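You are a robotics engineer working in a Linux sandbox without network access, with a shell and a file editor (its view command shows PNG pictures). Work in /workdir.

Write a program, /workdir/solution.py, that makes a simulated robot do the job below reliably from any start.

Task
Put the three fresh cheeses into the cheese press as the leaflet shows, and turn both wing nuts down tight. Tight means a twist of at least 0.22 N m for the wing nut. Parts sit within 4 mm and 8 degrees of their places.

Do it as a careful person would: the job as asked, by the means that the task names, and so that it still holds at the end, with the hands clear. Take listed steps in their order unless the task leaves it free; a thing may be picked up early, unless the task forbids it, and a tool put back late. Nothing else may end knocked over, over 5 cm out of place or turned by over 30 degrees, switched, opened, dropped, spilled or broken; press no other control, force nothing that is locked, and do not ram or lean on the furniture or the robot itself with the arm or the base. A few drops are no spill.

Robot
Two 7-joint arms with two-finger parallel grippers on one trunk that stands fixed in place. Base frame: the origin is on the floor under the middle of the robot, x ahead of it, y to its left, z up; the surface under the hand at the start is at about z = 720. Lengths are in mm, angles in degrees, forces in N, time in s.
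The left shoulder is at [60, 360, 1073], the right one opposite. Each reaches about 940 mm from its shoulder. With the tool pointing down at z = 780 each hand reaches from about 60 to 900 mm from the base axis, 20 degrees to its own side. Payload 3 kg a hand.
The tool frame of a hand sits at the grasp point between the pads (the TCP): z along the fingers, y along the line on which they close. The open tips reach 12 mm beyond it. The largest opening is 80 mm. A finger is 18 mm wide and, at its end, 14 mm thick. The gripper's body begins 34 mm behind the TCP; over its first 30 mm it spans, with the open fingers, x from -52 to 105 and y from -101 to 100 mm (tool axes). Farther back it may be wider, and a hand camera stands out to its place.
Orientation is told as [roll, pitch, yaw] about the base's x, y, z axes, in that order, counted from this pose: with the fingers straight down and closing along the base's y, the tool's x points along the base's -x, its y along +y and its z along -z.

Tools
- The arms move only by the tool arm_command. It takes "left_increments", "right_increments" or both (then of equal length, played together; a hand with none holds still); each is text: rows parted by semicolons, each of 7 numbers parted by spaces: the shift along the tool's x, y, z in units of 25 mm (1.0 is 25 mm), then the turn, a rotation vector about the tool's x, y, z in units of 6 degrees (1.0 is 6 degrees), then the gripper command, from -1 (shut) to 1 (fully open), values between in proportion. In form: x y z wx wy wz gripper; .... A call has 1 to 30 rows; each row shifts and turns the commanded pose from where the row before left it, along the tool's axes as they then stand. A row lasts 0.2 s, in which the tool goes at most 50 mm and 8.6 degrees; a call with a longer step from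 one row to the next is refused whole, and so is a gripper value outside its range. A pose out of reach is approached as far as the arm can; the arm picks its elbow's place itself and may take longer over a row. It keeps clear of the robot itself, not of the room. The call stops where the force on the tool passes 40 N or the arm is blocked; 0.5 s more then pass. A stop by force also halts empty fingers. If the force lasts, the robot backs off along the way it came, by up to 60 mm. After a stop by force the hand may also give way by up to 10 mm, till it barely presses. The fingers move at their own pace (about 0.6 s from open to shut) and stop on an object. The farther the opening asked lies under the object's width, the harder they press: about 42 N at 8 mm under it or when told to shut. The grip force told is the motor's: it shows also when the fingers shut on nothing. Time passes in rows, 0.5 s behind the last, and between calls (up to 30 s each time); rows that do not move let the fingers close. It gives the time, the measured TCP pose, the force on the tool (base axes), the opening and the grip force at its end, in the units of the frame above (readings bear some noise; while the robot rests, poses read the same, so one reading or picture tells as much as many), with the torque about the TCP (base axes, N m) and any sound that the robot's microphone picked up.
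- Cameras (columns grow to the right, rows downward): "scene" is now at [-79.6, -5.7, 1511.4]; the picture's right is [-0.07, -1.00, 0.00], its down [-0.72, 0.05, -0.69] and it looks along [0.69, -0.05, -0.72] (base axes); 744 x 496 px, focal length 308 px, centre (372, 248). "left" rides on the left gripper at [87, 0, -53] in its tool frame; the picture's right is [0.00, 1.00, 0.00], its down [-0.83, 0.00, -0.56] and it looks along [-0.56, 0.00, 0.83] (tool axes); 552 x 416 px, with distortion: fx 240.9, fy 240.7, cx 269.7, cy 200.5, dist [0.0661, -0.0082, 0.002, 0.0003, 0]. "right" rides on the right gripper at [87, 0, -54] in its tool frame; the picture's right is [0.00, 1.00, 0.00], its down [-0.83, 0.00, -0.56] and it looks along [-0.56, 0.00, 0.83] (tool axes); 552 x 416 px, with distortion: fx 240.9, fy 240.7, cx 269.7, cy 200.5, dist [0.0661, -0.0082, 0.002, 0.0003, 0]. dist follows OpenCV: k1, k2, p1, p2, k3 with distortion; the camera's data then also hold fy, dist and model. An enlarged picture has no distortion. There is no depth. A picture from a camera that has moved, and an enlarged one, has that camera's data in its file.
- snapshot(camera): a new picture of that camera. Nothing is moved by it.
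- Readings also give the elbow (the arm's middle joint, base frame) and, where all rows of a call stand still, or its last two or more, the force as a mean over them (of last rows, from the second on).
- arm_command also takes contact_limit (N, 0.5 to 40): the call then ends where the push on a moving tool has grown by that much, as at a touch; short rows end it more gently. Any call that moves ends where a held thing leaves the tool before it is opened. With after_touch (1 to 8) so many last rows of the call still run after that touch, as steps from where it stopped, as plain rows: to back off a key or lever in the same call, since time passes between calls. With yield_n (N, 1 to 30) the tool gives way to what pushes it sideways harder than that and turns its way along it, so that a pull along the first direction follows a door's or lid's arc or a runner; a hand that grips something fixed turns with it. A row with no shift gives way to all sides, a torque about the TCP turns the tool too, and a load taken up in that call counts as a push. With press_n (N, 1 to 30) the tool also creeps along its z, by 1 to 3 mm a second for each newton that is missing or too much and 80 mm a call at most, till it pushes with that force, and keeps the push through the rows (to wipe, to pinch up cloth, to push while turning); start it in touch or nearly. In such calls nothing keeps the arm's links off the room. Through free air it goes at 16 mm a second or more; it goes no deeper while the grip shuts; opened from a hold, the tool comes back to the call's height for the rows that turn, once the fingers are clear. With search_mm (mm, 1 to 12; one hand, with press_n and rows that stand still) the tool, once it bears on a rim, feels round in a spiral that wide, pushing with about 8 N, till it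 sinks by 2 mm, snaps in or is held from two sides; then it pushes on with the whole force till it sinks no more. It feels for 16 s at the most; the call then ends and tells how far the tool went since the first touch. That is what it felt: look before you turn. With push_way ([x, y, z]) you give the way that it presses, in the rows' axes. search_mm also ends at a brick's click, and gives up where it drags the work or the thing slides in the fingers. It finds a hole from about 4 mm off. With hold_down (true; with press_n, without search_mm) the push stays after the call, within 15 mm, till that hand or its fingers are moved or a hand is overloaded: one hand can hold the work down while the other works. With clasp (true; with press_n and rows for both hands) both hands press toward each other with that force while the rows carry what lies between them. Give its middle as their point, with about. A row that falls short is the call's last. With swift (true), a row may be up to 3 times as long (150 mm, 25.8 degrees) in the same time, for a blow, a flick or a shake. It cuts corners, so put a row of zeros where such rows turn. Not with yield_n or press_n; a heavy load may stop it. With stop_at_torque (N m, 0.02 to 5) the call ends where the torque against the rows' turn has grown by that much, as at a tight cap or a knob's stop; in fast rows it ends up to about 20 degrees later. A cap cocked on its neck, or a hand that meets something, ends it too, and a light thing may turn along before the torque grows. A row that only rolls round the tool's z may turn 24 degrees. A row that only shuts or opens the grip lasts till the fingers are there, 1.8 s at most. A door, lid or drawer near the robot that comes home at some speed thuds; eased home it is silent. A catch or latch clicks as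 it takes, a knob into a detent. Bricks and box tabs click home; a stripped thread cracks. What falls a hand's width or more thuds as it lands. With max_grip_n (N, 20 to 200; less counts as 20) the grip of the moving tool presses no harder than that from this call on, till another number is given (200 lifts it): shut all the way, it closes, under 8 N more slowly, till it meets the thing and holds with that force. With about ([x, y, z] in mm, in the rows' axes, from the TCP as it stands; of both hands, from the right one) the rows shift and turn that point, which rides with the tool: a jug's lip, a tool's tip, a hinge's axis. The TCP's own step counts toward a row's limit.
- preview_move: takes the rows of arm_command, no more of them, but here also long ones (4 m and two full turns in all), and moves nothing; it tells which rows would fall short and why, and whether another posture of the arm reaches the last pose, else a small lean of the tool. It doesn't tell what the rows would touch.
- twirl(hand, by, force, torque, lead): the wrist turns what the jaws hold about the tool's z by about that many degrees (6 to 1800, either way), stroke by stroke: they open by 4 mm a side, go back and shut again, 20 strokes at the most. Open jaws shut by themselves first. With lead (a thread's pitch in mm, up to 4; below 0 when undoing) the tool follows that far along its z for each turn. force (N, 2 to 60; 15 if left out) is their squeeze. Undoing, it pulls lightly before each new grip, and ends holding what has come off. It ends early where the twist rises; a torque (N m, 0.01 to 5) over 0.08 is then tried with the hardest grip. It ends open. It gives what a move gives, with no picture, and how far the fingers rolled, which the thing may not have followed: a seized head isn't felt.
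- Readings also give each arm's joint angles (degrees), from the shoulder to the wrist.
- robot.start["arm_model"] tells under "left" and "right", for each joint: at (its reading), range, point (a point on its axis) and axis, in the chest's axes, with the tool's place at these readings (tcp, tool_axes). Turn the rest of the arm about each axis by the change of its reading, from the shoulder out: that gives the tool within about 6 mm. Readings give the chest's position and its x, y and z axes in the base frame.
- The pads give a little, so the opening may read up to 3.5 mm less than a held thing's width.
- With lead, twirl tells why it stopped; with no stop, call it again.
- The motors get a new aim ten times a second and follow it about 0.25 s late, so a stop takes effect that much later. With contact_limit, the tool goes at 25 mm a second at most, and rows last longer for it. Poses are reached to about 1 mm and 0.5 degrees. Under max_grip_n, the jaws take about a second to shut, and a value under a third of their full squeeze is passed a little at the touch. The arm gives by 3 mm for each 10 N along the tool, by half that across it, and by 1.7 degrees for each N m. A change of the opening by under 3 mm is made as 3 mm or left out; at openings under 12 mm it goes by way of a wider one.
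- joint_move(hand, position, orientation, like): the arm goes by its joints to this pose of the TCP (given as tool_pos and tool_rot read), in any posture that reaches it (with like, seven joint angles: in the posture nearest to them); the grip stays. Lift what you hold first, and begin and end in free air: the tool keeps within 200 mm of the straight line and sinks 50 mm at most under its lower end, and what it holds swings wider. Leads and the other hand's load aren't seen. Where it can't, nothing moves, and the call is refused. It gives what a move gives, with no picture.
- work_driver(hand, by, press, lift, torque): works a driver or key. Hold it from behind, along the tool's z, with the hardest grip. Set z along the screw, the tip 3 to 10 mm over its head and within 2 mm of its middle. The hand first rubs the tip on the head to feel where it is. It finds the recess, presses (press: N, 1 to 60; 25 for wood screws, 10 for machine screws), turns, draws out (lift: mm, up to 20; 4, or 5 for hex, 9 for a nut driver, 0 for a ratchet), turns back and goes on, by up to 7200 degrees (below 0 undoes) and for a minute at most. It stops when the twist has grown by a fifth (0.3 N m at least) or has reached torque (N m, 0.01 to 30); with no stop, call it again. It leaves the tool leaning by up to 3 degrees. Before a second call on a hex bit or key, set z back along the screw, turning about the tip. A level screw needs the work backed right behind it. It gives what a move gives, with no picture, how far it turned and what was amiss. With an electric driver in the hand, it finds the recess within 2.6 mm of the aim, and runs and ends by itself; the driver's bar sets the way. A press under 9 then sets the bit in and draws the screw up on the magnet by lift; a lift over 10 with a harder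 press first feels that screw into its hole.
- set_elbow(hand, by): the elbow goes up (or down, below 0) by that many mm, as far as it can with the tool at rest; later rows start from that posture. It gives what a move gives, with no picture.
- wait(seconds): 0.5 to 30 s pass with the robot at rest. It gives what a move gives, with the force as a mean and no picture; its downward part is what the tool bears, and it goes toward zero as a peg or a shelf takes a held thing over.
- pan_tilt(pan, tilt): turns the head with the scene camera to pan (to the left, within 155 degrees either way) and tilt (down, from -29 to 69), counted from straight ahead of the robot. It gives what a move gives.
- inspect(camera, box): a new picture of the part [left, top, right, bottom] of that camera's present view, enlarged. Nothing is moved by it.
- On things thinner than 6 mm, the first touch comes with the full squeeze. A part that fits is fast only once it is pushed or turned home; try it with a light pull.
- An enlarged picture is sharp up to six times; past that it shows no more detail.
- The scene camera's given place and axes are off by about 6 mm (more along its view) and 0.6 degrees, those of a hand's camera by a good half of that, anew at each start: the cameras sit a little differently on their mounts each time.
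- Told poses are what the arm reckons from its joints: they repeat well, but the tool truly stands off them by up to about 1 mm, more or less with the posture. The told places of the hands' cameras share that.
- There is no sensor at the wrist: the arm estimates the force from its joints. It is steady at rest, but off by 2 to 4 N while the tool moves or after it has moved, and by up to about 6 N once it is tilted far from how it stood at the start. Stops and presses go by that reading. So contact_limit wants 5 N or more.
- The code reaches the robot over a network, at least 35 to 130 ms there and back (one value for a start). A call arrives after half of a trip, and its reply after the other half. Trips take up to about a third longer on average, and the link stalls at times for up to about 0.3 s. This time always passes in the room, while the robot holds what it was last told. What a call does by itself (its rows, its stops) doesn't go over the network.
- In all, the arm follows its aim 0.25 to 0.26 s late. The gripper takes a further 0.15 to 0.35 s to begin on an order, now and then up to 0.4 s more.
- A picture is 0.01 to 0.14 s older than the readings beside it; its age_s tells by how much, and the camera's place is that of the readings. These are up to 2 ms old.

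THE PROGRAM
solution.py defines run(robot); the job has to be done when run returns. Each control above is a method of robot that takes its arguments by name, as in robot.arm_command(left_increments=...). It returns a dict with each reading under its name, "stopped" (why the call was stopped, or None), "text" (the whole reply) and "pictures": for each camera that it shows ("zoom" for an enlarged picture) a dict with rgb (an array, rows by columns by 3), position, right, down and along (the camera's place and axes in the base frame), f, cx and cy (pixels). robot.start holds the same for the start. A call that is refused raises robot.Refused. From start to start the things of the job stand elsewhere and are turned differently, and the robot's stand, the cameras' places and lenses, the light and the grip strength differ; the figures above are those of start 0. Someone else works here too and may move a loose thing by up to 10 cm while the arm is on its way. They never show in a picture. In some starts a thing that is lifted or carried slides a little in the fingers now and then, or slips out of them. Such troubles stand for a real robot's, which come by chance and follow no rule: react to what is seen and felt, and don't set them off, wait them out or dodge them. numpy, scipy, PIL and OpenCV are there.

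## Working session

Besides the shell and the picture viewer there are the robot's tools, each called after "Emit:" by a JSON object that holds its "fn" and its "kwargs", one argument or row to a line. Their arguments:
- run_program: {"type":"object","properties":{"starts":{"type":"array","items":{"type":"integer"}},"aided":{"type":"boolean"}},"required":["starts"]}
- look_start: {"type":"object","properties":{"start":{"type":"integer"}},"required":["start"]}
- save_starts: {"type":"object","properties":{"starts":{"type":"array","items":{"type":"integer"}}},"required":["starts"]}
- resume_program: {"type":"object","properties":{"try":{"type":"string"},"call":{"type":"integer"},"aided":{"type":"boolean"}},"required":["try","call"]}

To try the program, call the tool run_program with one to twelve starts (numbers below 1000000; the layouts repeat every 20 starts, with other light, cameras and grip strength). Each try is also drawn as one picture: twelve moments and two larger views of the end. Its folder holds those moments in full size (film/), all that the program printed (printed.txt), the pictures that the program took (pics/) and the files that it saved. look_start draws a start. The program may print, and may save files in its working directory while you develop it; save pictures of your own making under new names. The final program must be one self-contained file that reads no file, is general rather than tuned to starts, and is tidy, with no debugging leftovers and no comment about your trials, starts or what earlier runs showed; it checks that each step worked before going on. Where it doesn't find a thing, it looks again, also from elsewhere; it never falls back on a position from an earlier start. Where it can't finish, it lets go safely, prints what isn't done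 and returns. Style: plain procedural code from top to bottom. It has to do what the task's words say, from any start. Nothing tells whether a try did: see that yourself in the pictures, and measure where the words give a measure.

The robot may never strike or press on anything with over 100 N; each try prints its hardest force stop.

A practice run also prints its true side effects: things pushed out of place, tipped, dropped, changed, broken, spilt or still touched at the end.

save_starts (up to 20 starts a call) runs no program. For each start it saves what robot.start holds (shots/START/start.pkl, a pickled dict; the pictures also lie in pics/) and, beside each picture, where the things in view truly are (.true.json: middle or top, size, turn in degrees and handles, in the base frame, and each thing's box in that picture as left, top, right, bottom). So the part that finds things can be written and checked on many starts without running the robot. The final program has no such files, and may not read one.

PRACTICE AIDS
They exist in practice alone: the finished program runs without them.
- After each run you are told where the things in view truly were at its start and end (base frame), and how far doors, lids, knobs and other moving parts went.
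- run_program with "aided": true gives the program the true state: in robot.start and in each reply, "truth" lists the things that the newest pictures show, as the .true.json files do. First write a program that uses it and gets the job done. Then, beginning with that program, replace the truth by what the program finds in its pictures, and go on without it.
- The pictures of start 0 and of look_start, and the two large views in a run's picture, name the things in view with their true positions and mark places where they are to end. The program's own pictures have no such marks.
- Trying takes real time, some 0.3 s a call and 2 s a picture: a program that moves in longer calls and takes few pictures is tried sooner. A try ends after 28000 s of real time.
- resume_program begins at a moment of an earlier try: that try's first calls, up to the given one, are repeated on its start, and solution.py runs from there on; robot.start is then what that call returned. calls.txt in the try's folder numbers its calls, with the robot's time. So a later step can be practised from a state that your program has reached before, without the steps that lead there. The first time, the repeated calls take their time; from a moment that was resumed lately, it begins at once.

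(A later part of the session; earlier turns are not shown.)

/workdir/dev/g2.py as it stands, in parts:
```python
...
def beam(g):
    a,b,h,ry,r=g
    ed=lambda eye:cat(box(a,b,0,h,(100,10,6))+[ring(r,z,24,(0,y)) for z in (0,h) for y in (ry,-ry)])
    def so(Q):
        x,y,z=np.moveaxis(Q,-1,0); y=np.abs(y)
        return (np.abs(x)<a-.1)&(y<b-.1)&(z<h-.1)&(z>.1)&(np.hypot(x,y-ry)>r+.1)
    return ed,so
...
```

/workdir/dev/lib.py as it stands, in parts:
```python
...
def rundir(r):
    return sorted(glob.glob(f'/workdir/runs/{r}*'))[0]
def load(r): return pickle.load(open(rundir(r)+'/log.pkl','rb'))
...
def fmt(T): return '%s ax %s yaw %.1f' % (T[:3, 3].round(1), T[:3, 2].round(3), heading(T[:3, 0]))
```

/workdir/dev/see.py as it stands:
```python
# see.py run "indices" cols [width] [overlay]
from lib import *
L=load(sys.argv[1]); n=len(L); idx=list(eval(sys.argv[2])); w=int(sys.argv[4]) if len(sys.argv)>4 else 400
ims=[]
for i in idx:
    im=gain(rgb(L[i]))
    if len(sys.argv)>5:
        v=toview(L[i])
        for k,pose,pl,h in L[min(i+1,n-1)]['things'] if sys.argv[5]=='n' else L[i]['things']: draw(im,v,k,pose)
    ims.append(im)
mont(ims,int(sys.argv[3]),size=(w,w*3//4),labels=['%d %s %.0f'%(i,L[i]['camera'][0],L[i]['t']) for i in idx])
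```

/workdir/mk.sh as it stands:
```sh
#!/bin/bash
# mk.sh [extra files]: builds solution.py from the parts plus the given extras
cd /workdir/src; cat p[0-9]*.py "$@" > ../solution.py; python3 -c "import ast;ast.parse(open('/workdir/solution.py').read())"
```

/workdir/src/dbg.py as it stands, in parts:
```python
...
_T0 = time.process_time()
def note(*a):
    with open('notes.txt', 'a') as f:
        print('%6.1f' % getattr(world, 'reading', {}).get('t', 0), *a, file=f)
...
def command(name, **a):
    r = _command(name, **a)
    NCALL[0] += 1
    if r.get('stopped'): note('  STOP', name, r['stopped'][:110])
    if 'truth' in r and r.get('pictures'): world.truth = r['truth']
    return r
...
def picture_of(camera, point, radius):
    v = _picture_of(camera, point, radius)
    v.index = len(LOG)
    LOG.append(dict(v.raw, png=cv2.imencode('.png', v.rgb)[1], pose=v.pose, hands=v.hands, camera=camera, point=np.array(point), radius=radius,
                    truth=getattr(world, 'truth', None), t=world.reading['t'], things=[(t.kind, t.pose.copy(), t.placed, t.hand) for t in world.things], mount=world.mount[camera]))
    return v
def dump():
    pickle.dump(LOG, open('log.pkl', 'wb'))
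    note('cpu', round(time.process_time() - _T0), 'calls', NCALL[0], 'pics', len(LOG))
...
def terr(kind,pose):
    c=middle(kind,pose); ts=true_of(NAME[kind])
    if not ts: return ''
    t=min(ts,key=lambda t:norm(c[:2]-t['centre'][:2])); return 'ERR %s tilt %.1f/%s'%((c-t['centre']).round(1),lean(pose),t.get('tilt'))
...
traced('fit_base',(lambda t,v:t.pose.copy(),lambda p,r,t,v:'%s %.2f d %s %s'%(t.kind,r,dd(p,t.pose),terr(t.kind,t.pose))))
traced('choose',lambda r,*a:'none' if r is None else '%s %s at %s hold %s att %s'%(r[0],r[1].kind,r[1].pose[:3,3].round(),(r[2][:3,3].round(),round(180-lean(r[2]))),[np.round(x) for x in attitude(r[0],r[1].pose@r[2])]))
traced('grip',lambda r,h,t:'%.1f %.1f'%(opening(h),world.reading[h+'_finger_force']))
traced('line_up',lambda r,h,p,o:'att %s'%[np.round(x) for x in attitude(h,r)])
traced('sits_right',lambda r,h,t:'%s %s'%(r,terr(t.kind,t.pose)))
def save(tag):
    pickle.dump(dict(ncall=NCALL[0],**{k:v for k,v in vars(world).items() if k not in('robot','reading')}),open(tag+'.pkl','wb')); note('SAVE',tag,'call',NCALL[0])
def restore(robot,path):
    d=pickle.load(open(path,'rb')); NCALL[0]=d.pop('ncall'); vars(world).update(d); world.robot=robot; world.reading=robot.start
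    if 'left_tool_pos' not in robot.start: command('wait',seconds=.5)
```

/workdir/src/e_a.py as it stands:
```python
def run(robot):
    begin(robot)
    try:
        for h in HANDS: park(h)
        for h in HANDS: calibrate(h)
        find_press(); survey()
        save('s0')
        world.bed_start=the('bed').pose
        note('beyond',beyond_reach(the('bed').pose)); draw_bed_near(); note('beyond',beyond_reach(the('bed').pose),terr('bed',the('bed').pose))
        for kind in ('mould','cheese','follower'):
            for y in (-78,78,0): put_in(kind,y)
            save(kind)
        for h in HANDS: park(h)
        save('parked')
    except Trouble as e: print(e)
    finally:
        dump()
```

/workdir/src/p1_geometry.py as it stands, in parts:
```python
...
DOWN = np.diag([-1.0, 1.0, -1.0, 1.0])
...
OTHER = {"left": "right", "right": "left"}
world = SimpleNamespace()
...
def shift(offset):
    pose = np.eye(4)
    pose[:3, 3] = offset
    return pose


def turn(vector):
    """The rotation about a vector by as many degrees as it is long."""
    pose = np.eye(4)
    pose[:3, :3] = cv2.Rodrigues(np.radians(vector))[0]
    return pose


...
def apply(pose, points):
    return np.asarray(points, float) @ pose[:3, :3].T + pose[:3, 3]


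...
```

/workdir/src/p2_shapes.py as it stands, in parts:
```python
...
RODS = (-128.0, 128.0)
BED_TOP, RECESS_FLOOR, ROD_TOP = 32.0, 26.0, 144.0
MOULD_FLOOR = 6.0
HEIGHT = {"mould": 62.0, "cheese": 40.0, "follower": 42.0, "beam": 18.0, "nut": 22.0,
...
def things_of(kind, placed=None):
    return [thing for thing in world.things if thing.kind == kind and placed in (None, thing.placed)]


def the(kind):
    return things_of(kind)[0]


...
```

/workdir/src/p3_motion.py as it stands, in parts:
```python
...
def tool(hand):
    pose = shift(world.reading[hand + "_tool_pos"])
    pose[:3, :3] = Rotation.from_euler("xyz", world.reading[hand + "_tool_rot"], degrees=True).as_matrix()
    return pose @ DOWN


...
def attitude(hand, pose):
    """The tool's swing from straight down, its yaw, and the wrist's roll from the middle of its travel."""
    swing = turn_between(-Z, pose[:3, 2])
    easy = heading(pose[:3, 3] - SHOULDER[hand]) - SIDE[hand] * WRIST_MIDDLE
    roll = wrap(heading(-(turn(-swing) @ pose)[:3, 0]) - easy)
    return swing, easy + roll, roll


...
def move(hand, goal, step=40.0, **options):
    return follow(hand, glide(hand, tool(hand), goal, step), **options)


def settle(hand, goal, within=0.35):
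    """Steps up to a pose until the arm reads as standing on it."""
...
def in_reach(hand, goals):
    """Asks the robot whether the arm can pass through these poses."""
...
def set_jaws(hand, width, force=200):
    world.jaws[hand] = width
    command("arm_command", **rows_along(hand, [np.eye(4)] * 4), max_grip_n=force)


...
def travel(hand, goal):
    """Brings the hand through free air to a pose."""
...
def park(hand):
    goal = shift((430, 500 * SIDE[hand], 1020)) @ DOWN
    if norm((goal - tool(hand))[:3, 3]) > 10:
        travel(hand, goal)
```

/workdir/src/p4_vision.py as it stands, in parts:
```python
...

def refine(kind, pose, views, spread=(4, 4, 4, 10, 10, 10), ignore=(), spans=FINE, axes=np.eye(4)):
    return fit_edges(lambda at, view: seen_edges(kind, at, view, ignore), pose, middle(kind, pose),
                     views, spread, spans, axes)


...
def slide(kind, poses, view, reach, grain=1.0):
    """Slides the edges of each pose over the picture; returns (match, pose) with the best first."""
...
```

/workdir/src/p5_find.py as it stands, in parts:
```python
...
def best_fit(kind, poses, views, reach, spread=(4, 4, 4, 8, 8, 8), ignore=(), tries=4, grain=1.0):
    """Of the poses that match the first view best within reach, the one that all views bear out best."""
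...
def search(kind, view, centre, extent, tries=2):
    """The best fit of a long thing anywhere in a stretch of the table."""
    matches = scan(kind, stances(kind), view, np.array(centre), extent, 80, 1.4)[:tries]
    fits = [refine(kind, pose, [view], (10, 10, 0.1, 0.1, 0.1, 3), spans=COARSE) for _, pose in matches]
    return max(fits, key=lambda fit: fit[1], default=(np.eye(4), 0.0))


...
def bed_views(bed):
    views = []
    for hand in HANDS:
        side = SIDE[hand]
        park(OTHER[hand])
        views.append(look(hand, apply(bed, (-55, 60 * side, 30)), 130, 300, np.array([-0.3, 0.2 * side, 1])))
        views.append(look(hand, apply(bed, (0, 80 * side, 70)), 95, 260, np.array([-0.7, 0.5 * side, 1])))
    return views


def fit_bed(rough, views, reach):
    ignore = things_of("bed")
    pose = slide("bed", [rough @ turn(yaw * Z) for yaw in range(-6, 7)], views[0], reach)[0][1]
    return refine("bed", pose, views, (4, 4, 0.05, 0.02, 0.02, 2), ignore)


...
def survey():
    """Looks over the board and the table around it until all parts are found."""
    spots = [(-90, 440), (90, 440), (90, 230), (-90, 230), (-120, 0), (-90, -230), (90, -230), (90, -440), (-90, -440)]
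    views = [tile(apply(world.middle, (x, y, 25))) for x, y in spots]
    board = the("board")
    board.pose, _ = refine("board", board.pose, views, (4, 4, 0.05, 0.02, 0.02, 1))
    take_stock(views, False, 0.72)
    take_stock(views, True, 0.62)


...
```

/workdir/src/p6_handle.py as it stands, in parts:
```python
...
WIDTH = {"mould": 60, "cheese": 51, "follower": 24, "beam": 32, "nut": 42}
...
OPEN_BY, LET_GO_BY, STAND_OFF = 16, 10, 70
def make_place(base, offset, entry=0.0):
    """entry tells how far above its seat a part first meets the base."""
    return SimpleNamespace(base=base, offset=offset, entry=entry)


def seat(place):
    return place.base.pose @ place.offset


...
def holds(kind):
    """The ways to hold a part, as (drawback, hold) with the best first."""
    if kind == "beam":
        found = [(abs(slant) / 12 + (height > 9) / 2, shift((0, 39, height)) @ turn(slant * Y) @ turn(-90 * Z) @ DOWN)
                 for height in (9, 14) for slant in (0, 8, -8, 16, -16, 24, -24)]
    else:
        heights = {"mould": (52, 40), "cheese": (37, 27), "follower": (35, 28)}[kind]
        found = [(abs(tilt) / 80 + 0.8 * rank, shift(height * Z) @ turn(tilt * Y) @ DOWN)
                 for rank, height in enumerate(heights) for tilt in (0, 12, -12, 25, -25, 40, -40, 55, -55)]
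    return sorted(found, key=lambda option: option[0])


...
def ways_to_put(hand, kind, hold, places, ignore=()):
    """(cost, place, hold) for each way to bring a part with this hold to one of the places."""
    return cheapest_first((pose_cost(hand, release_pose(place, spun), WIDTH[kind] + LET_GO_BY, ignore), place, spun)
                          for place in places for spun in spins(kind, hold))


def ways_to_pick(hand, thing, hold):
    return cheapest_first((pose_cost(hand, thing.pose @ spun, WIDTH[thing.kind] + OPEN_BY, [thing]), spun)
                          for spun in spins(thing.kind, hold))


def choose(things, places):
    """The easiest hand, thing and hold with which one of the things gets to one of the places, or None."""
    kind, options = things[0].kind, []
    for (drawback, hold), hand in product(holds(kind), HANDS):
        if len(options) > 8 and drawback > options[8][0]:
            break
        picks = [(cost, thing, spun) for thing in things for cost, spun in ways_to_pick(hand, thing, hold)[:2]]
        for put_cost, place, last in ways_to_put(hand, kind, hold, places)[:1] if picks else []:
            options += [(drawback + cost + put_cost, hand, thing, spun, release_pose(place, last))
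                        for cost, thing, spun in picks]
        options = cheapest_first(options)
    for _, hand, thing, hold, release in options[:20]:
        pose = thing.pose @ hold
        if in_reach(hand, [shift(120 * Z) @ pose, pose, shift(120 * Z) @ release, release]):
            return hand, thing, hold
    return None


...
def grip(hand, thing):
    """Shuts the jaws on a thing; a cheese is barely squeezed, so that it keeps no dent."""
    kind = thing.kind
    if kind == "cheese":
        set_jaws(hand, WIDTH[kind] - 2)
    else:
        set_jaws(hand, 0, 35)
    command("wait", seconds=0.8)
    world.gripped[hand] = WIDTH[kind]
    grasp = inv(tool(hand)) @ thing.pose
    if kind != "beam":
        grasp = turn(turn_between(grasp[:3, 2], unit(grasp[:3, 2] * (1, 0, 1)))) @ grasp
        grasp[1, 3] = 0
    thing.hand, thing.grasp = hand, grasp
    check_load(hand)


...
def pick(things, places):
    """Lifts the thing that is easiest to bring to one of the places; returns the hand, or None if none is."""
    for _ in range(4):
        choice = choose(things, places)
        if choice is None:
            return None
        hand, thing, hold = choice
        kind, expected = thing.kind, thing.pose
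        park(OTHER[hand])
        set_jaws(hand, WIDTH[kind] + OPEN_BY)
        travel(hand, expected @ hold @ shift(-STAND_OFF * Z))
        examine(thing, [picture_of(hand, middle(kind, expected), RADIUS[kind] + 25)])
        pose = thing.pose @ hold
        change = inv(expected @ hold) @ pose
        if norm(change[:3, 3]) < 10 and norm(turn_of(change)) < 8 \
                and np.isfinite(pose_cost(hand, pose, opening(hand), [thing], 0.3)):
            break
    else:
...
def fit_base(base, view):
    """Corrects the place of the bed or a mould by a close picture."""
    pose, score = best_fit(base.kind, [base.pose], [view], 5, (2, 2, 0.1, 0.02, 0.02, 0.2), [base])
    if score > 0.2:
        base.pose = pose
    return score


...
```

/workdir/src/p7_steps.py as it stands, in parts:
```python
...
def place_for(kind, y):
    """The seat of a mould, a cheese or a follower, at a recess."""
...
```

Emit:
{"fn": "run_program", "kwargs": {
  "starts": [0],
  "aided": true
}}

```text
start 0: the program ran to its end; ended at 262 s after 248 calls; force stops 0; side effects: none; picture: runs/011_start0/film.png
truly, at the start (base frame, mm): press bed middle [801.0, -42.0, 802.0], turned 88.0 degrees; cheese mould middle [678.0, 165.0, 761.0], turned -90.0 degrees; fresh cheese middle [718.0, -280.0, 752.0], turned -79.0 degrees; wooden follower middle [753.0, 192.0, 751.0], turned -100.0 degrees; cheese mould middle [678.0, 255.0, 761.0], turned -90.0 degrees; fresh cheese middle [817.0, -484.0, 746.0], turned 15.0 degrees; wooden follower middle [831.0, 253.0, 751.0], turned -169.0 degrees; cheese mould middle [612.0, 408.0, 756.0], turned 75.0 degrees; fresh cheese middle [791.0, -363.0, 750.0], turned -157.0 degrees; wooden follower middle [757.0, 399.0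, 747.0], turned 70.0 degrees; press beam middle [663.0, -45.0, 751.0], turned -90.0 degrees; wing nut middle [615.0, -334.0, 729.0], turned -179.0 degrees; wing nut middle [674.0, -477.0, 731.0], turned -177.0 degrees; draining board middle [735.0, -45.0, 731.0], turned -90.0 degrees; cheese press leaflet middle [991.0, -237.0, 853.0], turned -86.0 degrees
truly, at the end (base frame, mm): press bed middle [787.0, -43.0, 802.0], turned 88.0 degrees; cheese mould middle [784.0, -121.0, 787.0], turned 166.0 degrees; fresh cheese middle [718.0, -280.0, 752.0], turned -79.0 degrees; wooden follower middle [753.0, 192.0, 751.0], turned -100.0 degrees; cheese mould middle [787.0, -43.0, 787.0], turned -80.0 degrees; fresh cheese middle [817.0, -484.0, 746.0], turned 15.0 degrees; wooden follower middle [831.0, 253.0, 751.0], turned -169.0 degrees; cheese mould middle [789.0, 34.0, 787.0], turned -24.0 degrees; fresh cheese middle [791.0, -363.0, 750.0], turned -157.0 degrees; wooden follower middle [757.0, 400.0, 747.0], turned 70.0 degrees; press beam middle [663.0, -45.0, 751.0], turned -90.0 degrees; wing nut middle [615.0, -334.0, 729.0], turned -179.0 degrees; wing nut middle [674.0, -477.0, 731.0], turned -177.0 degrees; draining board middle [735.0, -45.0, 731.0], turned -90.0 degrees; cheese press leaflet middle [991.0, -237.0, 853.0], turned -86.0 degrees; wrapped cheese middle [595.0, -720.0, 740.0], turned -94.0 degrees
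no cheese can be brought to its place
```

```bash
cd /workdir; cut -c1-150 runs/011_start0/notes.txt | sed 's/array//g; s/np.float64//g'
```

```text
  70.8 SAVE s0 call 63
  70.8 beyond 8.769892672352057
  97.8 fit_base bed 0.66 d [ 0.5 -0.6  0.1] [0.  0.  0.1] ERR [  0.1  -1.1 -55.8] tilt 0.4/0
 127.2 beyond -2.8435851371333456 ERR [ -0.5  -0.4 -55.9] tilt 0.4/0
 127.2 choose right mould at [678. 164. 730.] hold (([ 0.,  0., 52.]), 12) att [([10., -6.,  0.]), (58.0), (-28.0)]
 135.0 examine mould #28 0.85 d [0.6 0.3 0.1] [0.3 0.  0. ] ERR [ 0.5 -0.6  0.2] tilt 0.1/0
 141.8 grip 59.4 33.5
 143.6 fit_load #29 0.89 d [ 0.3 -0.5  0.1] [-0.2 -0.3 -0. ] ERR [-0.3 -1.   0.8] tilt 0.1/0
 148.1 fit_load #30 0.84 d [ 0.5 -0.2 -0.2] [-0.1 -0.  -0. ] ERR [-0.2  0.3  0.4] tilt 0.6/1
 148.1 fit_base bed 0.66 d [ 0.   0.7 -0.1] [0.  0.  0.4] ERR [ -0.5   0.3 -56. ] tilt 0.4/0
 151.2 line_up att [([-9., -9.,  0.]), (-47.0), (-110.0)]
 153.2 fit_load #31 0.84 d [-0.   0.2  0. ] [0. 0. 0.] ERR [-0.3 -0.2  0.4] tilt 0.3/0
 157.6 sits_right True ERR [-0.4  0.6  0.4] tilt 0.4/0
 157.6 choose none
 157.6 choose left mould at [677. 254. 730.] hold (([ 0.,  0., 52.]), 180) att [([-0.,  0.,  0.]), (-56.0), (-2.0)]
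 171.2 examine mould #33 0.81 d [0.2 0.4 1.1] [ 0.1 -0.1 -0. ] ERR [-0.8 -0.3  0.6] tilt 0.0/0
 178.5 grip 59.5 31.2
 180.2 fit_load #34 0.83 d [-0.1 -0.3 -0.2] [-0.1 -0.1  0. ] ERR [-0.2 -0.1  0.7] tilt 0.1/0
 181.7 fit_load #35 0.85 d [ 0.1 -0.1  0.2] [ 0.1  0.1 -0. ] ERR [-0.4 -0.5  0.4] tilt 0.3/0
 184.8 line_up att [([ 0.,  0., -0.]), (-60.0), (-3.0)]
 186.4 fit_load #36 0.86 d [0.2 0.2 0. ] [-0.   0.1  0. ] ERR [-0.   0.2  0.9] tilt 0.4/0
 190.6 choose left mould at [613. 401. 726.] hold (([ 0.,  0., 52.]), 12) att [([-4.,  7.,  0.]), (-39.0), (1.0)]
 195.6 examine mould #37 0.84 d [0.6 0.9 0.8] [0.2 0.  0. ] ERR [ 0.1 -0.   0.7] tilt 11.3/11
 202.6 grip 59.2 33.3
 204.4 fit_load #38 0.84 d [-0.3  0.1 -0.7] [ 0.3 -0.1  0. ] ERR [-0.8 -0.   0.1] tilt 11.1/11
 210.5 fit_load #39 0.80 d [ 0.2 -1.1  0.9] [-0.1 -0.1  0. ] ERR [ 0.2 -1.   1.3] tilt 0.3/0
 210.5 fit_base bed 0.64 d [-0.7 -1.3  0. ] [ 0.   0.  -0.4] ERR [ -1.2  -1.  -56. ] tilt 0.4/0
 213.6 line_up att [([ 8., -9.,  0.]), (-138.0), (-69.0)]
 215.6 fit_load #40 0.80 d [ 0.1 -0.1 -0.3] [-0.1  0.2  0. ] ERR [ 0.4 -1.4  0.9] tilt 0.3/0
 220.0 sits_right True ERR [ 0.   0.2 -0.4] tilt 0.4/0
 220.0 choose left mould at [663. 234. 730.] hold (([ 0.,  0., 52.]), 12) att [([-10.,  -6.,   0.]), (-59.0), (-3.0)]
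 226.3 examine mould #42 0.86 d [ 0.8 -0.   0.4] [ 0.  -0.1 -0. ] ERR [0.5 0.3 0.3] tilt 0.1/0
 234.1 grip 59.5 33.4
 235.8 fit_load #43 0.85 d [0.1 0.2 0.6] [-0.2  0.1 -0. ] ERR [ 0.2 -0.2  1.1] tilt 0.1/0
 240.2 fit_load #44 0.84 d [-0.9 -0.1 -0.4] [-0.   0.1  0. ] ERR [-0.8 -0.2  1. ] tilt 0.3/0
 240.2 fit_base bed 0.67 d [ 0.7  0.6 -0.1] [ 0.  -0.   0.4] ERR [ -0.5  -0.4 -56. ] tilt 0.4/0
 243.4 fit_load #45 0.85 d [0.1 0.3 0.3] [-0. -0.  0.] ERR [-0.6 -0.3  0.5] tilt 0.4/0
 243.4 fit_base bed 0.58 d [ 0.5  5.9 -0. ] [-0. -0.  0.] ERR [ -0.    5.5 -56. ] tilt 0.4/0
 246.6 fit_load #46 0.83 d [-0.1 -0.2 -0.1] [0. 0. 0.] ERR [-0.4 -0.3  0.9] tilt 0.3/0
 246.6 fit_base bed 0.71 d [-0.4 -5.9 -0. ] [ 0. -0.  0.] ERR [ -0.4  -0.3 -56.1] tilt 0.4/0
 249.8 line_up att [([-9., -9.,  0.]), (-47.0), (27.0)]
 251.7 fit_load #47 0.84 d [-0.1  0.   0.2] [-0. -0.  0.] ERR [-0.7  0.2  0.8] tilt 0.3/0
 256.2 sits_right True ERR [-0.5 -0.1 -0.1] tilt 0.4/0
 256.2 SAVE mould call 208
 256.2 choose none
 256.2 choose none
 256.2 cpu 40 calls 248 pics 49
```

```bash
cd /workdir/dev; cat >> lib.py <<'E'
def state(r,tag):
    d=pickle.load(open(rundir(r)+'/'+tag+'.pkl','rb')); vars(world).update(d)
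E
python3 - <<'E'
from lib import *
state('011','mould')
for t in world.things: print(t.kind,fmt(t.pose),t.placed)
pl=place_for('cheese',-78)
for d,h in holds('cheese')[:5]:
    print(d,[len(ways_to_pick('right',t,h)) for t in things_of('cheese')],len(ways_to_put('right','cheese',h,[pl])))
E
grep -n preview ../runs/011_start0/calls.txt | tail -45 | cut -c1-200 | head; tail -3 ../runs/011_start0/calls.txt | cut -c1-600
```

```text
bed [786.6 -43.4 729.9] ax [-0.    0.01  1.  ] yaw -2.1 False
beam [662.9 -45.6 742. ] ax [0. 0. 1.] yaw 0.8 False
board [734.8 -45.1 719.8] ax [0. 0. 1.] yaw 0.4 False
leaflet [ 997.3 -242.   720.1] ax [0.01 0.02 1.  ] yaw 1.7 False
mould [ 783.7 -120.6  756.4] ax [-0.    0.01  1.  ] yaw -106.9 True
mould [789.1  34.  755.6] ax [-0.    0.01  1.  ] yaw -92.2 True
mould [786.6 -43.3 755.9] ax [-0.    0.01  1.  ] yaw 13.0 True
cheese [ 717.5 -280.4  733.8] ax [-0.    0.01  1.  ] yaw -7.4 False
cheese [ 791.  -363.7  731.5] ax [0.01 0.02 1.  ] yaw 0.1 False
cheese [ 816.4 -477.9  728.6] ax [ 0.01 -0.31  0.95] yaw -6.9 False
follower [752.5 191.5 729.6] ax [ 0.02 -0.    1.  ] yaw -0.7 False
follower [830.3 252.  730.7] ax [0.01 0.   1.  ] yaw -3.0 False
follower [756.2 392.5 727. ] ax [-0.01  0.27  0.96] yaw 0.0 False
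nut [ 613.4 -345.9  732.6] ax [-0.03  0.98 -0.17] yaw 179.8 False
nut [ 673.1 -489.6  734.3] ax [-0.01  1.   -0.01] yaw -179.6 False
0.0 [21, 21, 20] 9
0.15 [21, 21, 11] 9
0.15 [21, 21, 14] 11
0.3125 [21, 14, 9] 5
0.3125 [18, 10, 12] 7
140:140 180.6 s preview_move
152:152 192.1 s preview_move
162:162 204.7 s preview_move
175:175 221.0 s preview_move
186:186 236.0 s preview_move
209:209 258.3 s preview_move
210:210 258.3 s preview_move
211:211 258.4 s preview_move
212:212 258.4 s preview_move
213:213 258.5 s preview_move
246 261.7 s preview_move
247 261.8 s preview_move
248 261.8 s preview_move
```

```bash
cd /workdir/src; python3 - <<'E'
s=open('p5_find.py').read()
s=s.replace('(10, 10, 0.1, 0.1, 0.1, 3)','level(10, 3)').replace('(4, 4, 0.05, 0.02, 0.02, 2)','level(4, 2)').replace('(4, 4, 0.05, 0.02, 0.02, 1)','level(4, 1)')
open('p5_find.py','w').write(s)
s=open('p4_vision.py').read()
s=s.replace('''def refine(kind, pose,''','''def level(slide_by, turn_by):
    """The spread of a thing that stands level at a known height."""
    return slide_by, slide_by, 0.001, 0.001, 0.001, turn_by


def refine(kind, pose,''')
open('p4_vision.py','w').write(s)
s=open('p6_handle.py').read()
s=s.replace('''        pose = thing.pose @ hold
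        if in_reach(hand, [shift(120''','''        pose = thing.pose @ hold
        park(OTHER[hand])
        if in_reach(hand, [shift(120''')
s=s.replace('''        park(OTHER[hand])
        set_jaws(hand, WIDTH[kind] + OPEN_BY)''','''        set_jaws(hand, WIDTH[kind] + OPEN_BY)''')
s=s.replace('''    pose, score = best_fit(base.kind, [base.pose], [view], 5, (2, 2, 0.1, 0.02, 0.02, 0.2), [base])
''','''    starts = [base.pose, slide(base.kind, [base.pose], view, 8)[0][1]]
    pose, score = max((refine(base.kind, start, [view], level(2, 0.05), [base]) for start in starts),
                      key=lambda fit: fit[1])
''')
open('p6_handle.py','w').write(s)
E
sed -i "s/^def note(\*a):/np.set_printoptions(legacy='1.25')\ndef note(*a):/" dbg.py
sed -i "s/\[np.round(x) for x in attitude(r\[0\],r\[1\].pose@r\[2\])\]/att(r[0],r[1].pose@r[2])/; s/'att %s'%\[np.round(x) for x in attitude(h,r)\]/att(h,r)/; s/(r\[2\]\[:3,3\].round(),round(180-lean(r\[2\])))/'%.0f\/%.0f'%(r[2][2,3],turn_of(inv(turn(heading(r[2][:3,1])*Z-90*Z))@r[2]@inv(DOWN))[1])/" dbg.py
cat >> dbg.py <<'E'
def att(h,p):
    s,y,r=attitude(h,p); return 'sw %.0f,%.0f roll %.0f'%(s[0],s[1],r)
E
../mk.sh dbg.py e_a.py
```

```text
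(no output)
```

Emit:
{"fn": "run_program", "kwargs": {
  "starts": [0],
  "aided": true
}}

```text
start 0: the program ran to its end; ended at 450 s after 327 calls; force stops 0; side effects: none; picture: runs/012_start0/film.png
truly, at the start (base frame, mm): press bed middle [801.0, -42.0, 802.0], turned 88.0 degrees; cheese mould middle [678.0, 165.0, 761.0], turned -90.0 degrees; fresh cheese middle [718.0, -280.0, 752.0], turned -79.0 degrees; wooden follower middle [753.0, 192.0, 751.0], turned -100.0 degrees; cheese mould middle [678.0, 255.0, 761.0], turned -90.0 degrees; fresh cheese middle [817.0, -484.0, 746.0], turned 15.0 degrees; wooden follower middle [831.0, 253.0, 751.0], turned -169.0 degrees; cheese mould middle [612.0, 408.0, 756.0], turned 75.0 degrees; fresh cheese middle [791.0, -363.0, 750.0], turned -157.0 degrees; wooden follower middle [757.0, 399.0, 747.0], turned 70.0 degrees; press beam middle [663.0, -45.0, 751.0], turned -90.0 degrees; wing nut middle [615.0, -334.0, 729.0], turned -179.0 degrees; wing nut middle [674.0, -477.0, 731.0], turned -177.0 degrees; draining board middle [735.0, -45.0, 731.0], turned -90.0 degrees; cheese press leaflet middle [991.0, -237.0, 853.0], turned -86.0 degrees
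truly, at the end (base frame, mm): press bed middle [793.0, -42.0, 802.0], turned 90.0 degrees; cheese mould middle [794.0, -121.0, 787.0], turned 162.0 degrees; fresh cheese middle [795.0, -120.0, 780.0], turned -74.0 degrees; wooden follower middle [792.0, 36.0, 821.0], turned -145.0 degrees; cheese mould middle [794.0, -43.0, 787.0], turned -77.0 degrees; wooden follower middle [793.0, -43.0, 821.0], turned 160.0 degrees; cheese mould middle [792.0, 36.0, 787.0], turned -21.0 degrees; fresh cheese middle [791.0, 37.0, 780.0], turned -113.0 degrees; wooden follower middle [794.0, -120.0, 821.0], turned -51.0 degrees; press beam middle [663.0, -45.0, 751.0], turned -90.0 degrees; wing nut middle [615.0, -334.0, 729.0], turned -179.0 degrees; wing nut middle [674.0, -477.0, 731.0], turned -177.0 degrees; wrapped cheese middle [595.0, -720.0, 740.0], turned -94.0 degrees; pasta box middle [690.0, -740.0, 750.0], turned -87.0 degrees
```

```bash
cd /workdir; cut -c1-150 runs/012_start0/notes.txt | sed -n '/SAVE mould/,$p'
```

```text
 231.9 SAVE mould call 165
 239.0 choose right cheese at [ 718. -280.  734.] hold 37/0 att sw -0,-0 roll 3
 244.2 examine cheese #45 0.77 d [ 0.5 -0.3 -1.4] [0.5 0.1 0. ] ERR [ 0.  -0.8  0.5] tilt 0.1/0
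 251.5 grip 50.5 6.5
 253.2 fit_load #46 0.73 d [-0.1 -0.2 -0.6] [ 0.1  0.6 -0. ] ERR [-0.1 -0.8  0.4] tilt 0.2/1
 256.8 fit_load #47 0.73 d [-0.1  0.5  0.5] [-0.2  0.3 -0. ] ERR [ 0.6 -0.7  0.2] tilt 0.6/1
 256.8 fit_base mould 0.76 d [ 0.5 -0.1  0. ] [-0.  0.  0.] ERR [-0.3  0.4  0. ] tilt 0.0/0
 260.1 line_up sw 0,-1 roll -3
 263.4 fit_load #48 0.65 d [-0.1 -0.3 -0.3] [0.2 0.  0. ] ERR [-0.4 -0.6  0.2] tilt 0.3/0
 267.8 sits_right True ERR [-0.3 -0.6  2. ] tilt 0.0/0
 267.8 choose right cheese at [ 791. -364.  731.] hold 37/-25 att sw -1,-25 roll -44
 273.9 examine cheese #50 0.71 d [-0.3 -0.1 -0.3] [ 1.1 -0.5 -0. ] ERR [ 0.1 -0.6  1.1] tilt 0.1/0
 281.1 grip 50.6 6.0
 282.9 fit_load #51 0.65 d [-0.1 -0.2 -1.1] [-0.2 -0.1 -0. ] ERR [-0.   0.   0.4] tilt 0.2/0
 288.1 fit_load #52 0.68 d [-0.4 -0.5  0.4] [-0.1 -0.1 -0. ] ERR [-0.3 -1.1 -0.2] tilt 0.4/0
 288.1 fit_base mould 0.74 d [-0.3  0.3  0. ] [-0.  0. -0.] ERR [ 0.3  0.1 -0. ] tilt 0.0/0
 291.6 line_up sw 18,-18 roll -29
 294.9 fit_load #53 0.62 d [0.6 0.3 0.1] [ 0.  -0.1 -0. ] ERR [ 0.5 -0.5  0.6] tilt 0.4/0
 299.2 sits_right True ERR [ 1.3 -1.9  2. ] tilt 0.0/0
 299.2 choose right cheese at [ 817. -478.  729.] hold 37/-12 att sw 14,-11 roll -58
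 305.8 examine cheese #55 0.76 d [-0.5 -0.2 -1.6] [-0.1 -0.3 -0.1] ERR [-0.8 -0.6  0. ] tilt 18.3/18
 315.8 grip 50.0 5.5
 317.6 fit_load #56 0.69 d [-0.  -0.1  0.7] [ 0.2 -0.2 -0.1] ERR [-0.5 -0.3  0.5] tilt 18.3/18
 323.0 fit_load #57 0.65 d [ 0.2 -0.3  0.3] [0. 0. 0.] ERR [-0.1 -0.7  0.5] tilt 0.3/0
 323.0 fit_base mould 0.69 d [ 1.5 -1.2  0. ] [ 0.  0. -0.] ERR [ 0.3 -0.5 -0. ] tilt 0.0/0
 326.2 line_up sw 6,-11 roll -38
 329.5 fit_load #58 0.64 d [ 0.3  0.4 -0.5] [ 0.  -0.1 -0. ] ERR [-0.  -0.3 -0.4] tilt 0.3/0
 333.8 sits_right True ERR [-0.7 -0.5  2. ] tilt 0.0/0
 333.8 SAVE cheese call 240
 339.9 choose left follower at [756. 393. 726.] hold 35/-40 att sw 23,-10 roll 119
 346.1 examine follower #60 0.64 d [-0.5 -0.3  1.1] [ 0.2  0.2 -0. ] ERR [-1.6 -1.7  0.4] tilt 15.3/15
 353.0 grip 22.8 32.7
 354.8 fit_load #61 0.70 d [-0.5  0.5 -0.5] [ 0.3  0.4 -0.1] ERR [-1.1 -1.2  0.4] tilt 15.0/15
 363.0 fit_load #62 0.66 d [-0.  -0.7  0. ] [ 0.2  0.3 -0. ] ERR [-1.3 -0.   0. ] tilt 0.2/0
 363.0 fit_base mould 0.74 d [-1.   0.6 -0. ] [ 0.  0. -0.] ERR [-1.2  1.   0. ] tilt 0.0/0
 366.1 fit_load #63 0.66 d [ 0.  -0.1 -0.2] [ 0.1  0.1 -0. ] ERR [-0.8  0.5  0.1] tilt 0.3/0
 366.1 fit_base mould 0.77 d [ 0.3 -0.3 -0. ] [ 0.  0. -0.] ERR [-1.   0.8  0. ] tilt 0.0/0
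 369.3 line_up sw -29,-28 roll 33
 372.1 fit_load #64 0.58 d [ 1.6 -1.6  1.6] [ 2.6  2.5 -0. ] ERR [ 2.1 -2.2  1.4] tilt 3.6/1
 376.8 sits_right True ERR [-1.  -0.2  2. ] tilt 0.0/0
 376.8 choose left follower at [752. 191. 729.] hold 35/12 att sw 12,1 roll -32
 383.8 examine follower #66 0.80 d [0.4 0.9 0.7] [-0.3 -1.2  0. ] ERR [-0.3  0.2  0.2] tilt 0.1/0
 391.1 grip 23.0 32.7
 392.9 fit_load #67 0.76 d [ 0.1 -0.9  0.2] [-0.1 -0.1 -0. ] ERR [-0.3 -0.9  0.3] tilt 0.2/0
 396.7 fit_load #68 0.79 d [ 0.8 -0.3  0. ] [-0.  -0.1  0. ] ERR [ 0.1 -0.9  0.4] tilt 0.3/0
 396.7 fit_base mould 0.81 d [-0.8 -0.2  0. ] [-0.  0. -0.] ERR [-0.6 -1.1 -0. ] tilt 0.0/0
 400.0 line_up sw 8,-8 roll -66
 402.8 fit_load #69 0.74 d [0.2 0.3 0.2] [ 0.1 -0.  -0. ] ERR [ 0.  -0.3  0.7] tilt 0.2/0
 407.3 sits_right True ERR [-0.6 -1.1  2. ] tilt 0.0/0
 407.3 choose left follower at [830. 252. 730.] hold 35/-25 att sw -6,-24 roll 39
 414.6 examine follower #71 0.73 d [-0.4  1.   0.7] [ 0.1 -0.2 -0. ] ERR [-1.  -0.1  0.2] tilt 0.1/0
 421.9 grip 23.1 32.0
 423.6 fit_load #72 0.73 d [ 0.3 -0.2 -0.3] [ 0.  -0.3  0. ] ERR [-0.4  0.4  0.1] tilt 0.3/0
 428.0 fit_load #73 0.70 d [ 0.2 -0.3  0.6] [ 0.4  0.2 -0. ] ERR [-0.8 -0.1  0.9] tilt 0.6/0
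 428.0 fit_base mould 0.64 d [-0.4 -1.   0. ] [-0.  0. -0.] ERR [-0.1 -1.5 -0. ] tilt 0.0/0
 431.2 fit_load #74 0.70 d [ 0.1  0.1 -0.9] [ 0.   0.1 -0. ] ERR [-0.4 -0.7  0.4] tilt 0.4/1
 431.2 fit_base mould 0.71 d [-1.2  2.1 -0. ] [-0. -0. -0.] ERR [-1.3  0.6 -0. ] tilt 0.0/0
 434.4 fit_load #75 0.71 d [-0.1  0.1  0.4] [-0.   0.1  0. ] ERR [-0.3 -0.5  0.4] tilt 0.1/0
 434.4 fit_base mould 0.81 d [ 0.5 -0.7  0. ] [0. 0. 0.] ERR [-0.9 -0.1 -0. ] tilt 0.0/0
 437.5 line_up sw -18,-18 roll 29
 440.3 fit_load #76 0.66 d [ 0.5 -0.3 -0.1] [ 0.6  0.6 -0. ] ERR [ 0.6 -0.6 -0.1] tilt 0.9/0
 444.7 sits_right True ERR [ 0.1 -0.1  2. ] tilt 0.0/0
 444.7 SAVE follower call 326
 450.0 SAVE parked call 327
 450.0 cpu 46 calls 327 pics 78
```

```bash
cd /workdir/dev; python3 see.py 012 "[45,46,47,48,49,52,53,54,62,63,64,65,68,69,70,77]" 4 400
```

```text
(no output)
```

View /workdir/a.png

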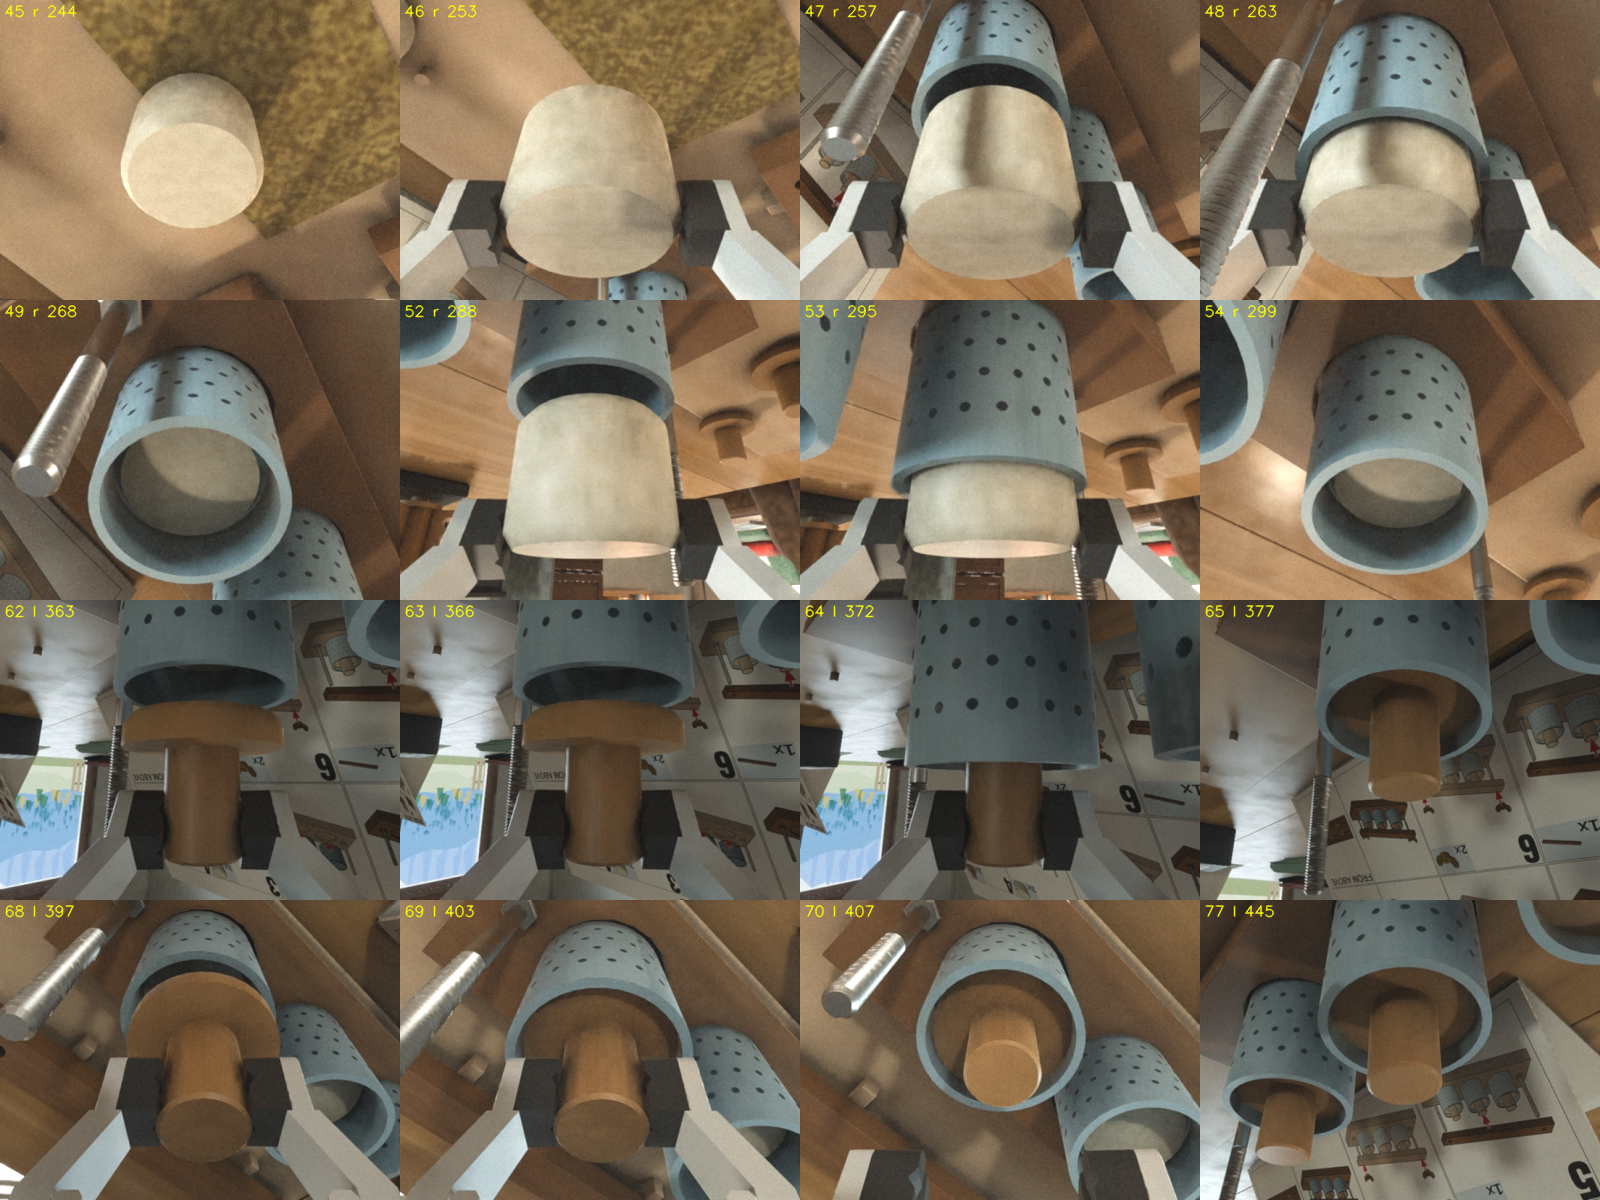

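```bash
cd /workdir/src; python3 - <<'E'
s=open('p2_shapes.py').read()
s=s.replace('MOULD_FLOOR = 6.0','MOULD_FLOOR = 4.0')
open('p2_shapes.py','w').write(s)
s=open('p6_handle.py').read()
s=s.replace('''        found = [(abs(slant) / 12 + (height > 9) / 2, shift((0, 39, height)) @ turn(slant * Y) @ turn(-90 * Z) @ DOWN)
                 for height in (9, 14) for slant in (0, 8, -8, 16, -16, 24, -24)]
''','''        found = [(abs(slant) / 12, shift((0, 50, 9)) @ turn(slant * Y) @ shift((3 + abs(slant) / 6) * Z)
                  @ turn(-90 * Z) @ DOWN) for slant in (0, 8, -8, 16, -16, 24, -24)]
''')
s=s.replace('''    if kind == "cheese":
        set_jaws(hand, WIDTH[kind] - 2)
    else:
        set_jaws(hand, 0, 35)
    command("wait", seconds=0.8)
''','''    if kind == "cheese":
        width = WIDTH[kind] - 1.4
        for _ in range(3):
            set_jaws(hand, width)
            squeeze = command("wait", seconds=0.8)[hand + "_finger_force"]
            if squeeze > 2.8:
                break
            set_jaws(hand, WIDTH[kind] + 4)
            width -= (4 - squeeze) / 4.5
    else:
        set_jaws(hand, 0, 35)
        command("wait", seconds=0.8)
''')
open('p6_handle.py','w').write(s)
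E
cat > e_b.py <<'E'
def run(robot):
    restore(robot,'/workdir/runs/012_start0/parked.pkl')
    try:
        for t in things_of('cheese')+things_of('follower'): t.pose=shift(-2*Z)@t.pose
        bed=the('bed'); beam=the('beam')
        place=make_place(bed,shift(112*Z),32)
        hand=pick([beam],[place])
        _,_,hold=ways_to_put(hand,'beam',inv(beam.grasp),[place])[0]
        beside=seat(place)@shift((-30,0,14))@hold
        travel(hand,shift(30*Z)@beside); settle(hand,beside)
        save('beside')
        T=tool(hand)
        rods=sorted([apply(bed.pose,(0,y,ROD_TOP)) for y in RODS],key=lambda p:-apply(inv(T),p)[0])
        picture_of(hand,apply(T,(40,0,0)),300)
        picture_of(hand,rods[0]-15*X,24)
        picture_of(hand,rods[0],10)
        picture_of(hand,rods[1]-15*X,30)
        note(terr('beam',beam.pose),terr('bed',bed.pose))
        move(hand,shift(26*Z)@beside,10); settle(hand,seat(place)@shift((0,0,38))@hold)
        picture_of(hand,rods[0]+15*Z,12)
        picture_of(hand,apply(tool(hand),(40,0,0)),300)
        save('over')
    except Trouble as e: print(e)
    finally:
        dump()
E
../mk.sh dbg.py e_b.py; tail -2 ../runs/012_start0/calls.txt
```

```text
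326 444.8 s inspect
327 450.0 s arm_command
```

Emit:
{"fn": "resume_program", "kwargs": {
  "try": "012_start0",
  "call": 327,
  "aided": true
}}

```text
start 0: the program ran to its end; ended at 485 s after 38 calls; force stops 0; side effects: press beam is still touched; picture: runs/013_start0/film.png
truly, at the start (base frame, mm): press bed middle [801.0, -42.0, 802.0], turned 88.0 degrees; cheese mould middle [678.0, 165.0, 761.0], turned -90.0 degrees; fresh cheese middle [718.0, -280.0, 752.0], turned -79.0 degrees; wooden follower middle [753.0, 192.0, 751.0], turned -100.0 degrees; cheese mould middle [678.0, 255.0, 761.0], turned -90.0 degrees; fresh cheese middle [817.0, -484.0, 746.0], turned 15.0 degrees; wooden follower middle [831.0, 253.0, 751.0], turned -169.0 degrees; cheese mould middle [612.0, 408.0, 756.0], turned 75.0 degrees; fresh cheese middle [791.0, -363.0, 750.0], turned -157.0 degrees; wooden follower middle [757.0, 399.0, 747.0], turned 70.0 degrees; press beam middle [663.0, -45.0, 751.0], turned -90.0 degrees; wing nut middle [615.0, -334.0, 729.0], turned -179.0 degrees; wing nut middle [674.0, -477.0, 731.0], turned -177.0 degrees; draining board middle [735.0, -45.0, 731.0], turned -90.0 degrees; cheese press leaflet middle [991.0, -237.0, 853.0], turned -86.0 degrees
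truly, at the end (base frame, mm): press bed middle [793.0, -42.0, 802.0], turned 90.0 degrees; cheese mould middle [794.0, -121.0, 787.0], turned 162.0 degrees; fresh cheese middle [795.0, -120.0, 780.0], turned -74.0 degrees; wooden follower middle [792.0, 36.0, 821.0], turned -145.0 degrees; cheese mould middle [794.0, -43.0, 787.0], turned -77.0 degrees; wooden follower middle [793.0, -43.0, 821.0], turned 160.0 degrees; cheese mould middle [792.0, 36.0, 787.0], turned -21.0 degrees; fresh cheese middle [791.0, 37.0, 780.0], turned -113.0 degrees; wooden follower middle [794.0, -120.0, 821.0], turned -51.0 degrees; press beam middle [792.0, -31.0, 889.0], turned -90.0 degrees; wing nut middle [615.0, -334.0, 729.0], turned -179.0 degrees; wing nut middle [674.0, -477.0, 731.0], turned -177.0 degrees; draining board middle [735.0, -45.0, 731.0], turned -90.0 degrees; cheese press leaflet middle [991.0, -237.0, 853.0], turned -86.0 degrees
```

```bash
cd /workdir; cut -c1-150 runs/013_start0/notes.txt; cd dev; python3 see.py 013 "range(n)" 4 420 o
```

```text
 450.0 choose right beam at [662. -45. 742.] hold 14/0 att sw 0,-16 roll 22
 456.4 examine beam #0 0.67 d [ 0.  -7.4  5.2] [-0.4 -8.9 -0.1] ERR [-2.  -7.8  5.1] tilt 9.0/0
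 456.4 choose right beam at [662. -53. 747.] hold 13/0 att sw -0,-17 roll 22
 459.0 examine beam #1 0.60 d [ 0.4 11.8  0.6] [-0.1 -2.  -0.1] ERR [-1.9  4.   5.7] tilt 10.9/0
 459.0 choose right beam at [663. -41. 748.] hold 13/0 att sw -0,-19 roll 21
 461.6 examine beam #2 0.69 d [ -0.6 -23.7   0.7] [-0.  -1.6 -0. ] ERR [ -2.8 -19.7   6.3] tilt 12.5/0
 461.6 choose right beam at [662. -65. 749.] hold 13/0 att sw -0,-20 roll 23
 464.2 examine beam #3 0.64 d [-0.2  6.   0.1] [ 0.4 -1.3  0.1] ERR [ -3.1 -13.8   6.3] tilt 13.8/0
 471.3 grip 34.0 30.3
 473.0 fit_load #4 0.68 d [ 3.2  1.9 -8.1] [ 0.2  0.6 -0. ] ERR [  1.  -11.5  -1.1] tilt 13.1/8
 479.7 SAVE beside call 354
 479.7 ERR [  1.  -12.2  -1.3] tilt 0.3/5 ERR [ -0.3  -0.3 -56. ] tilt 0.0/0
 485.2 SAVE over call 365
 485.2 cpu 2 calls 365 pics 11
```

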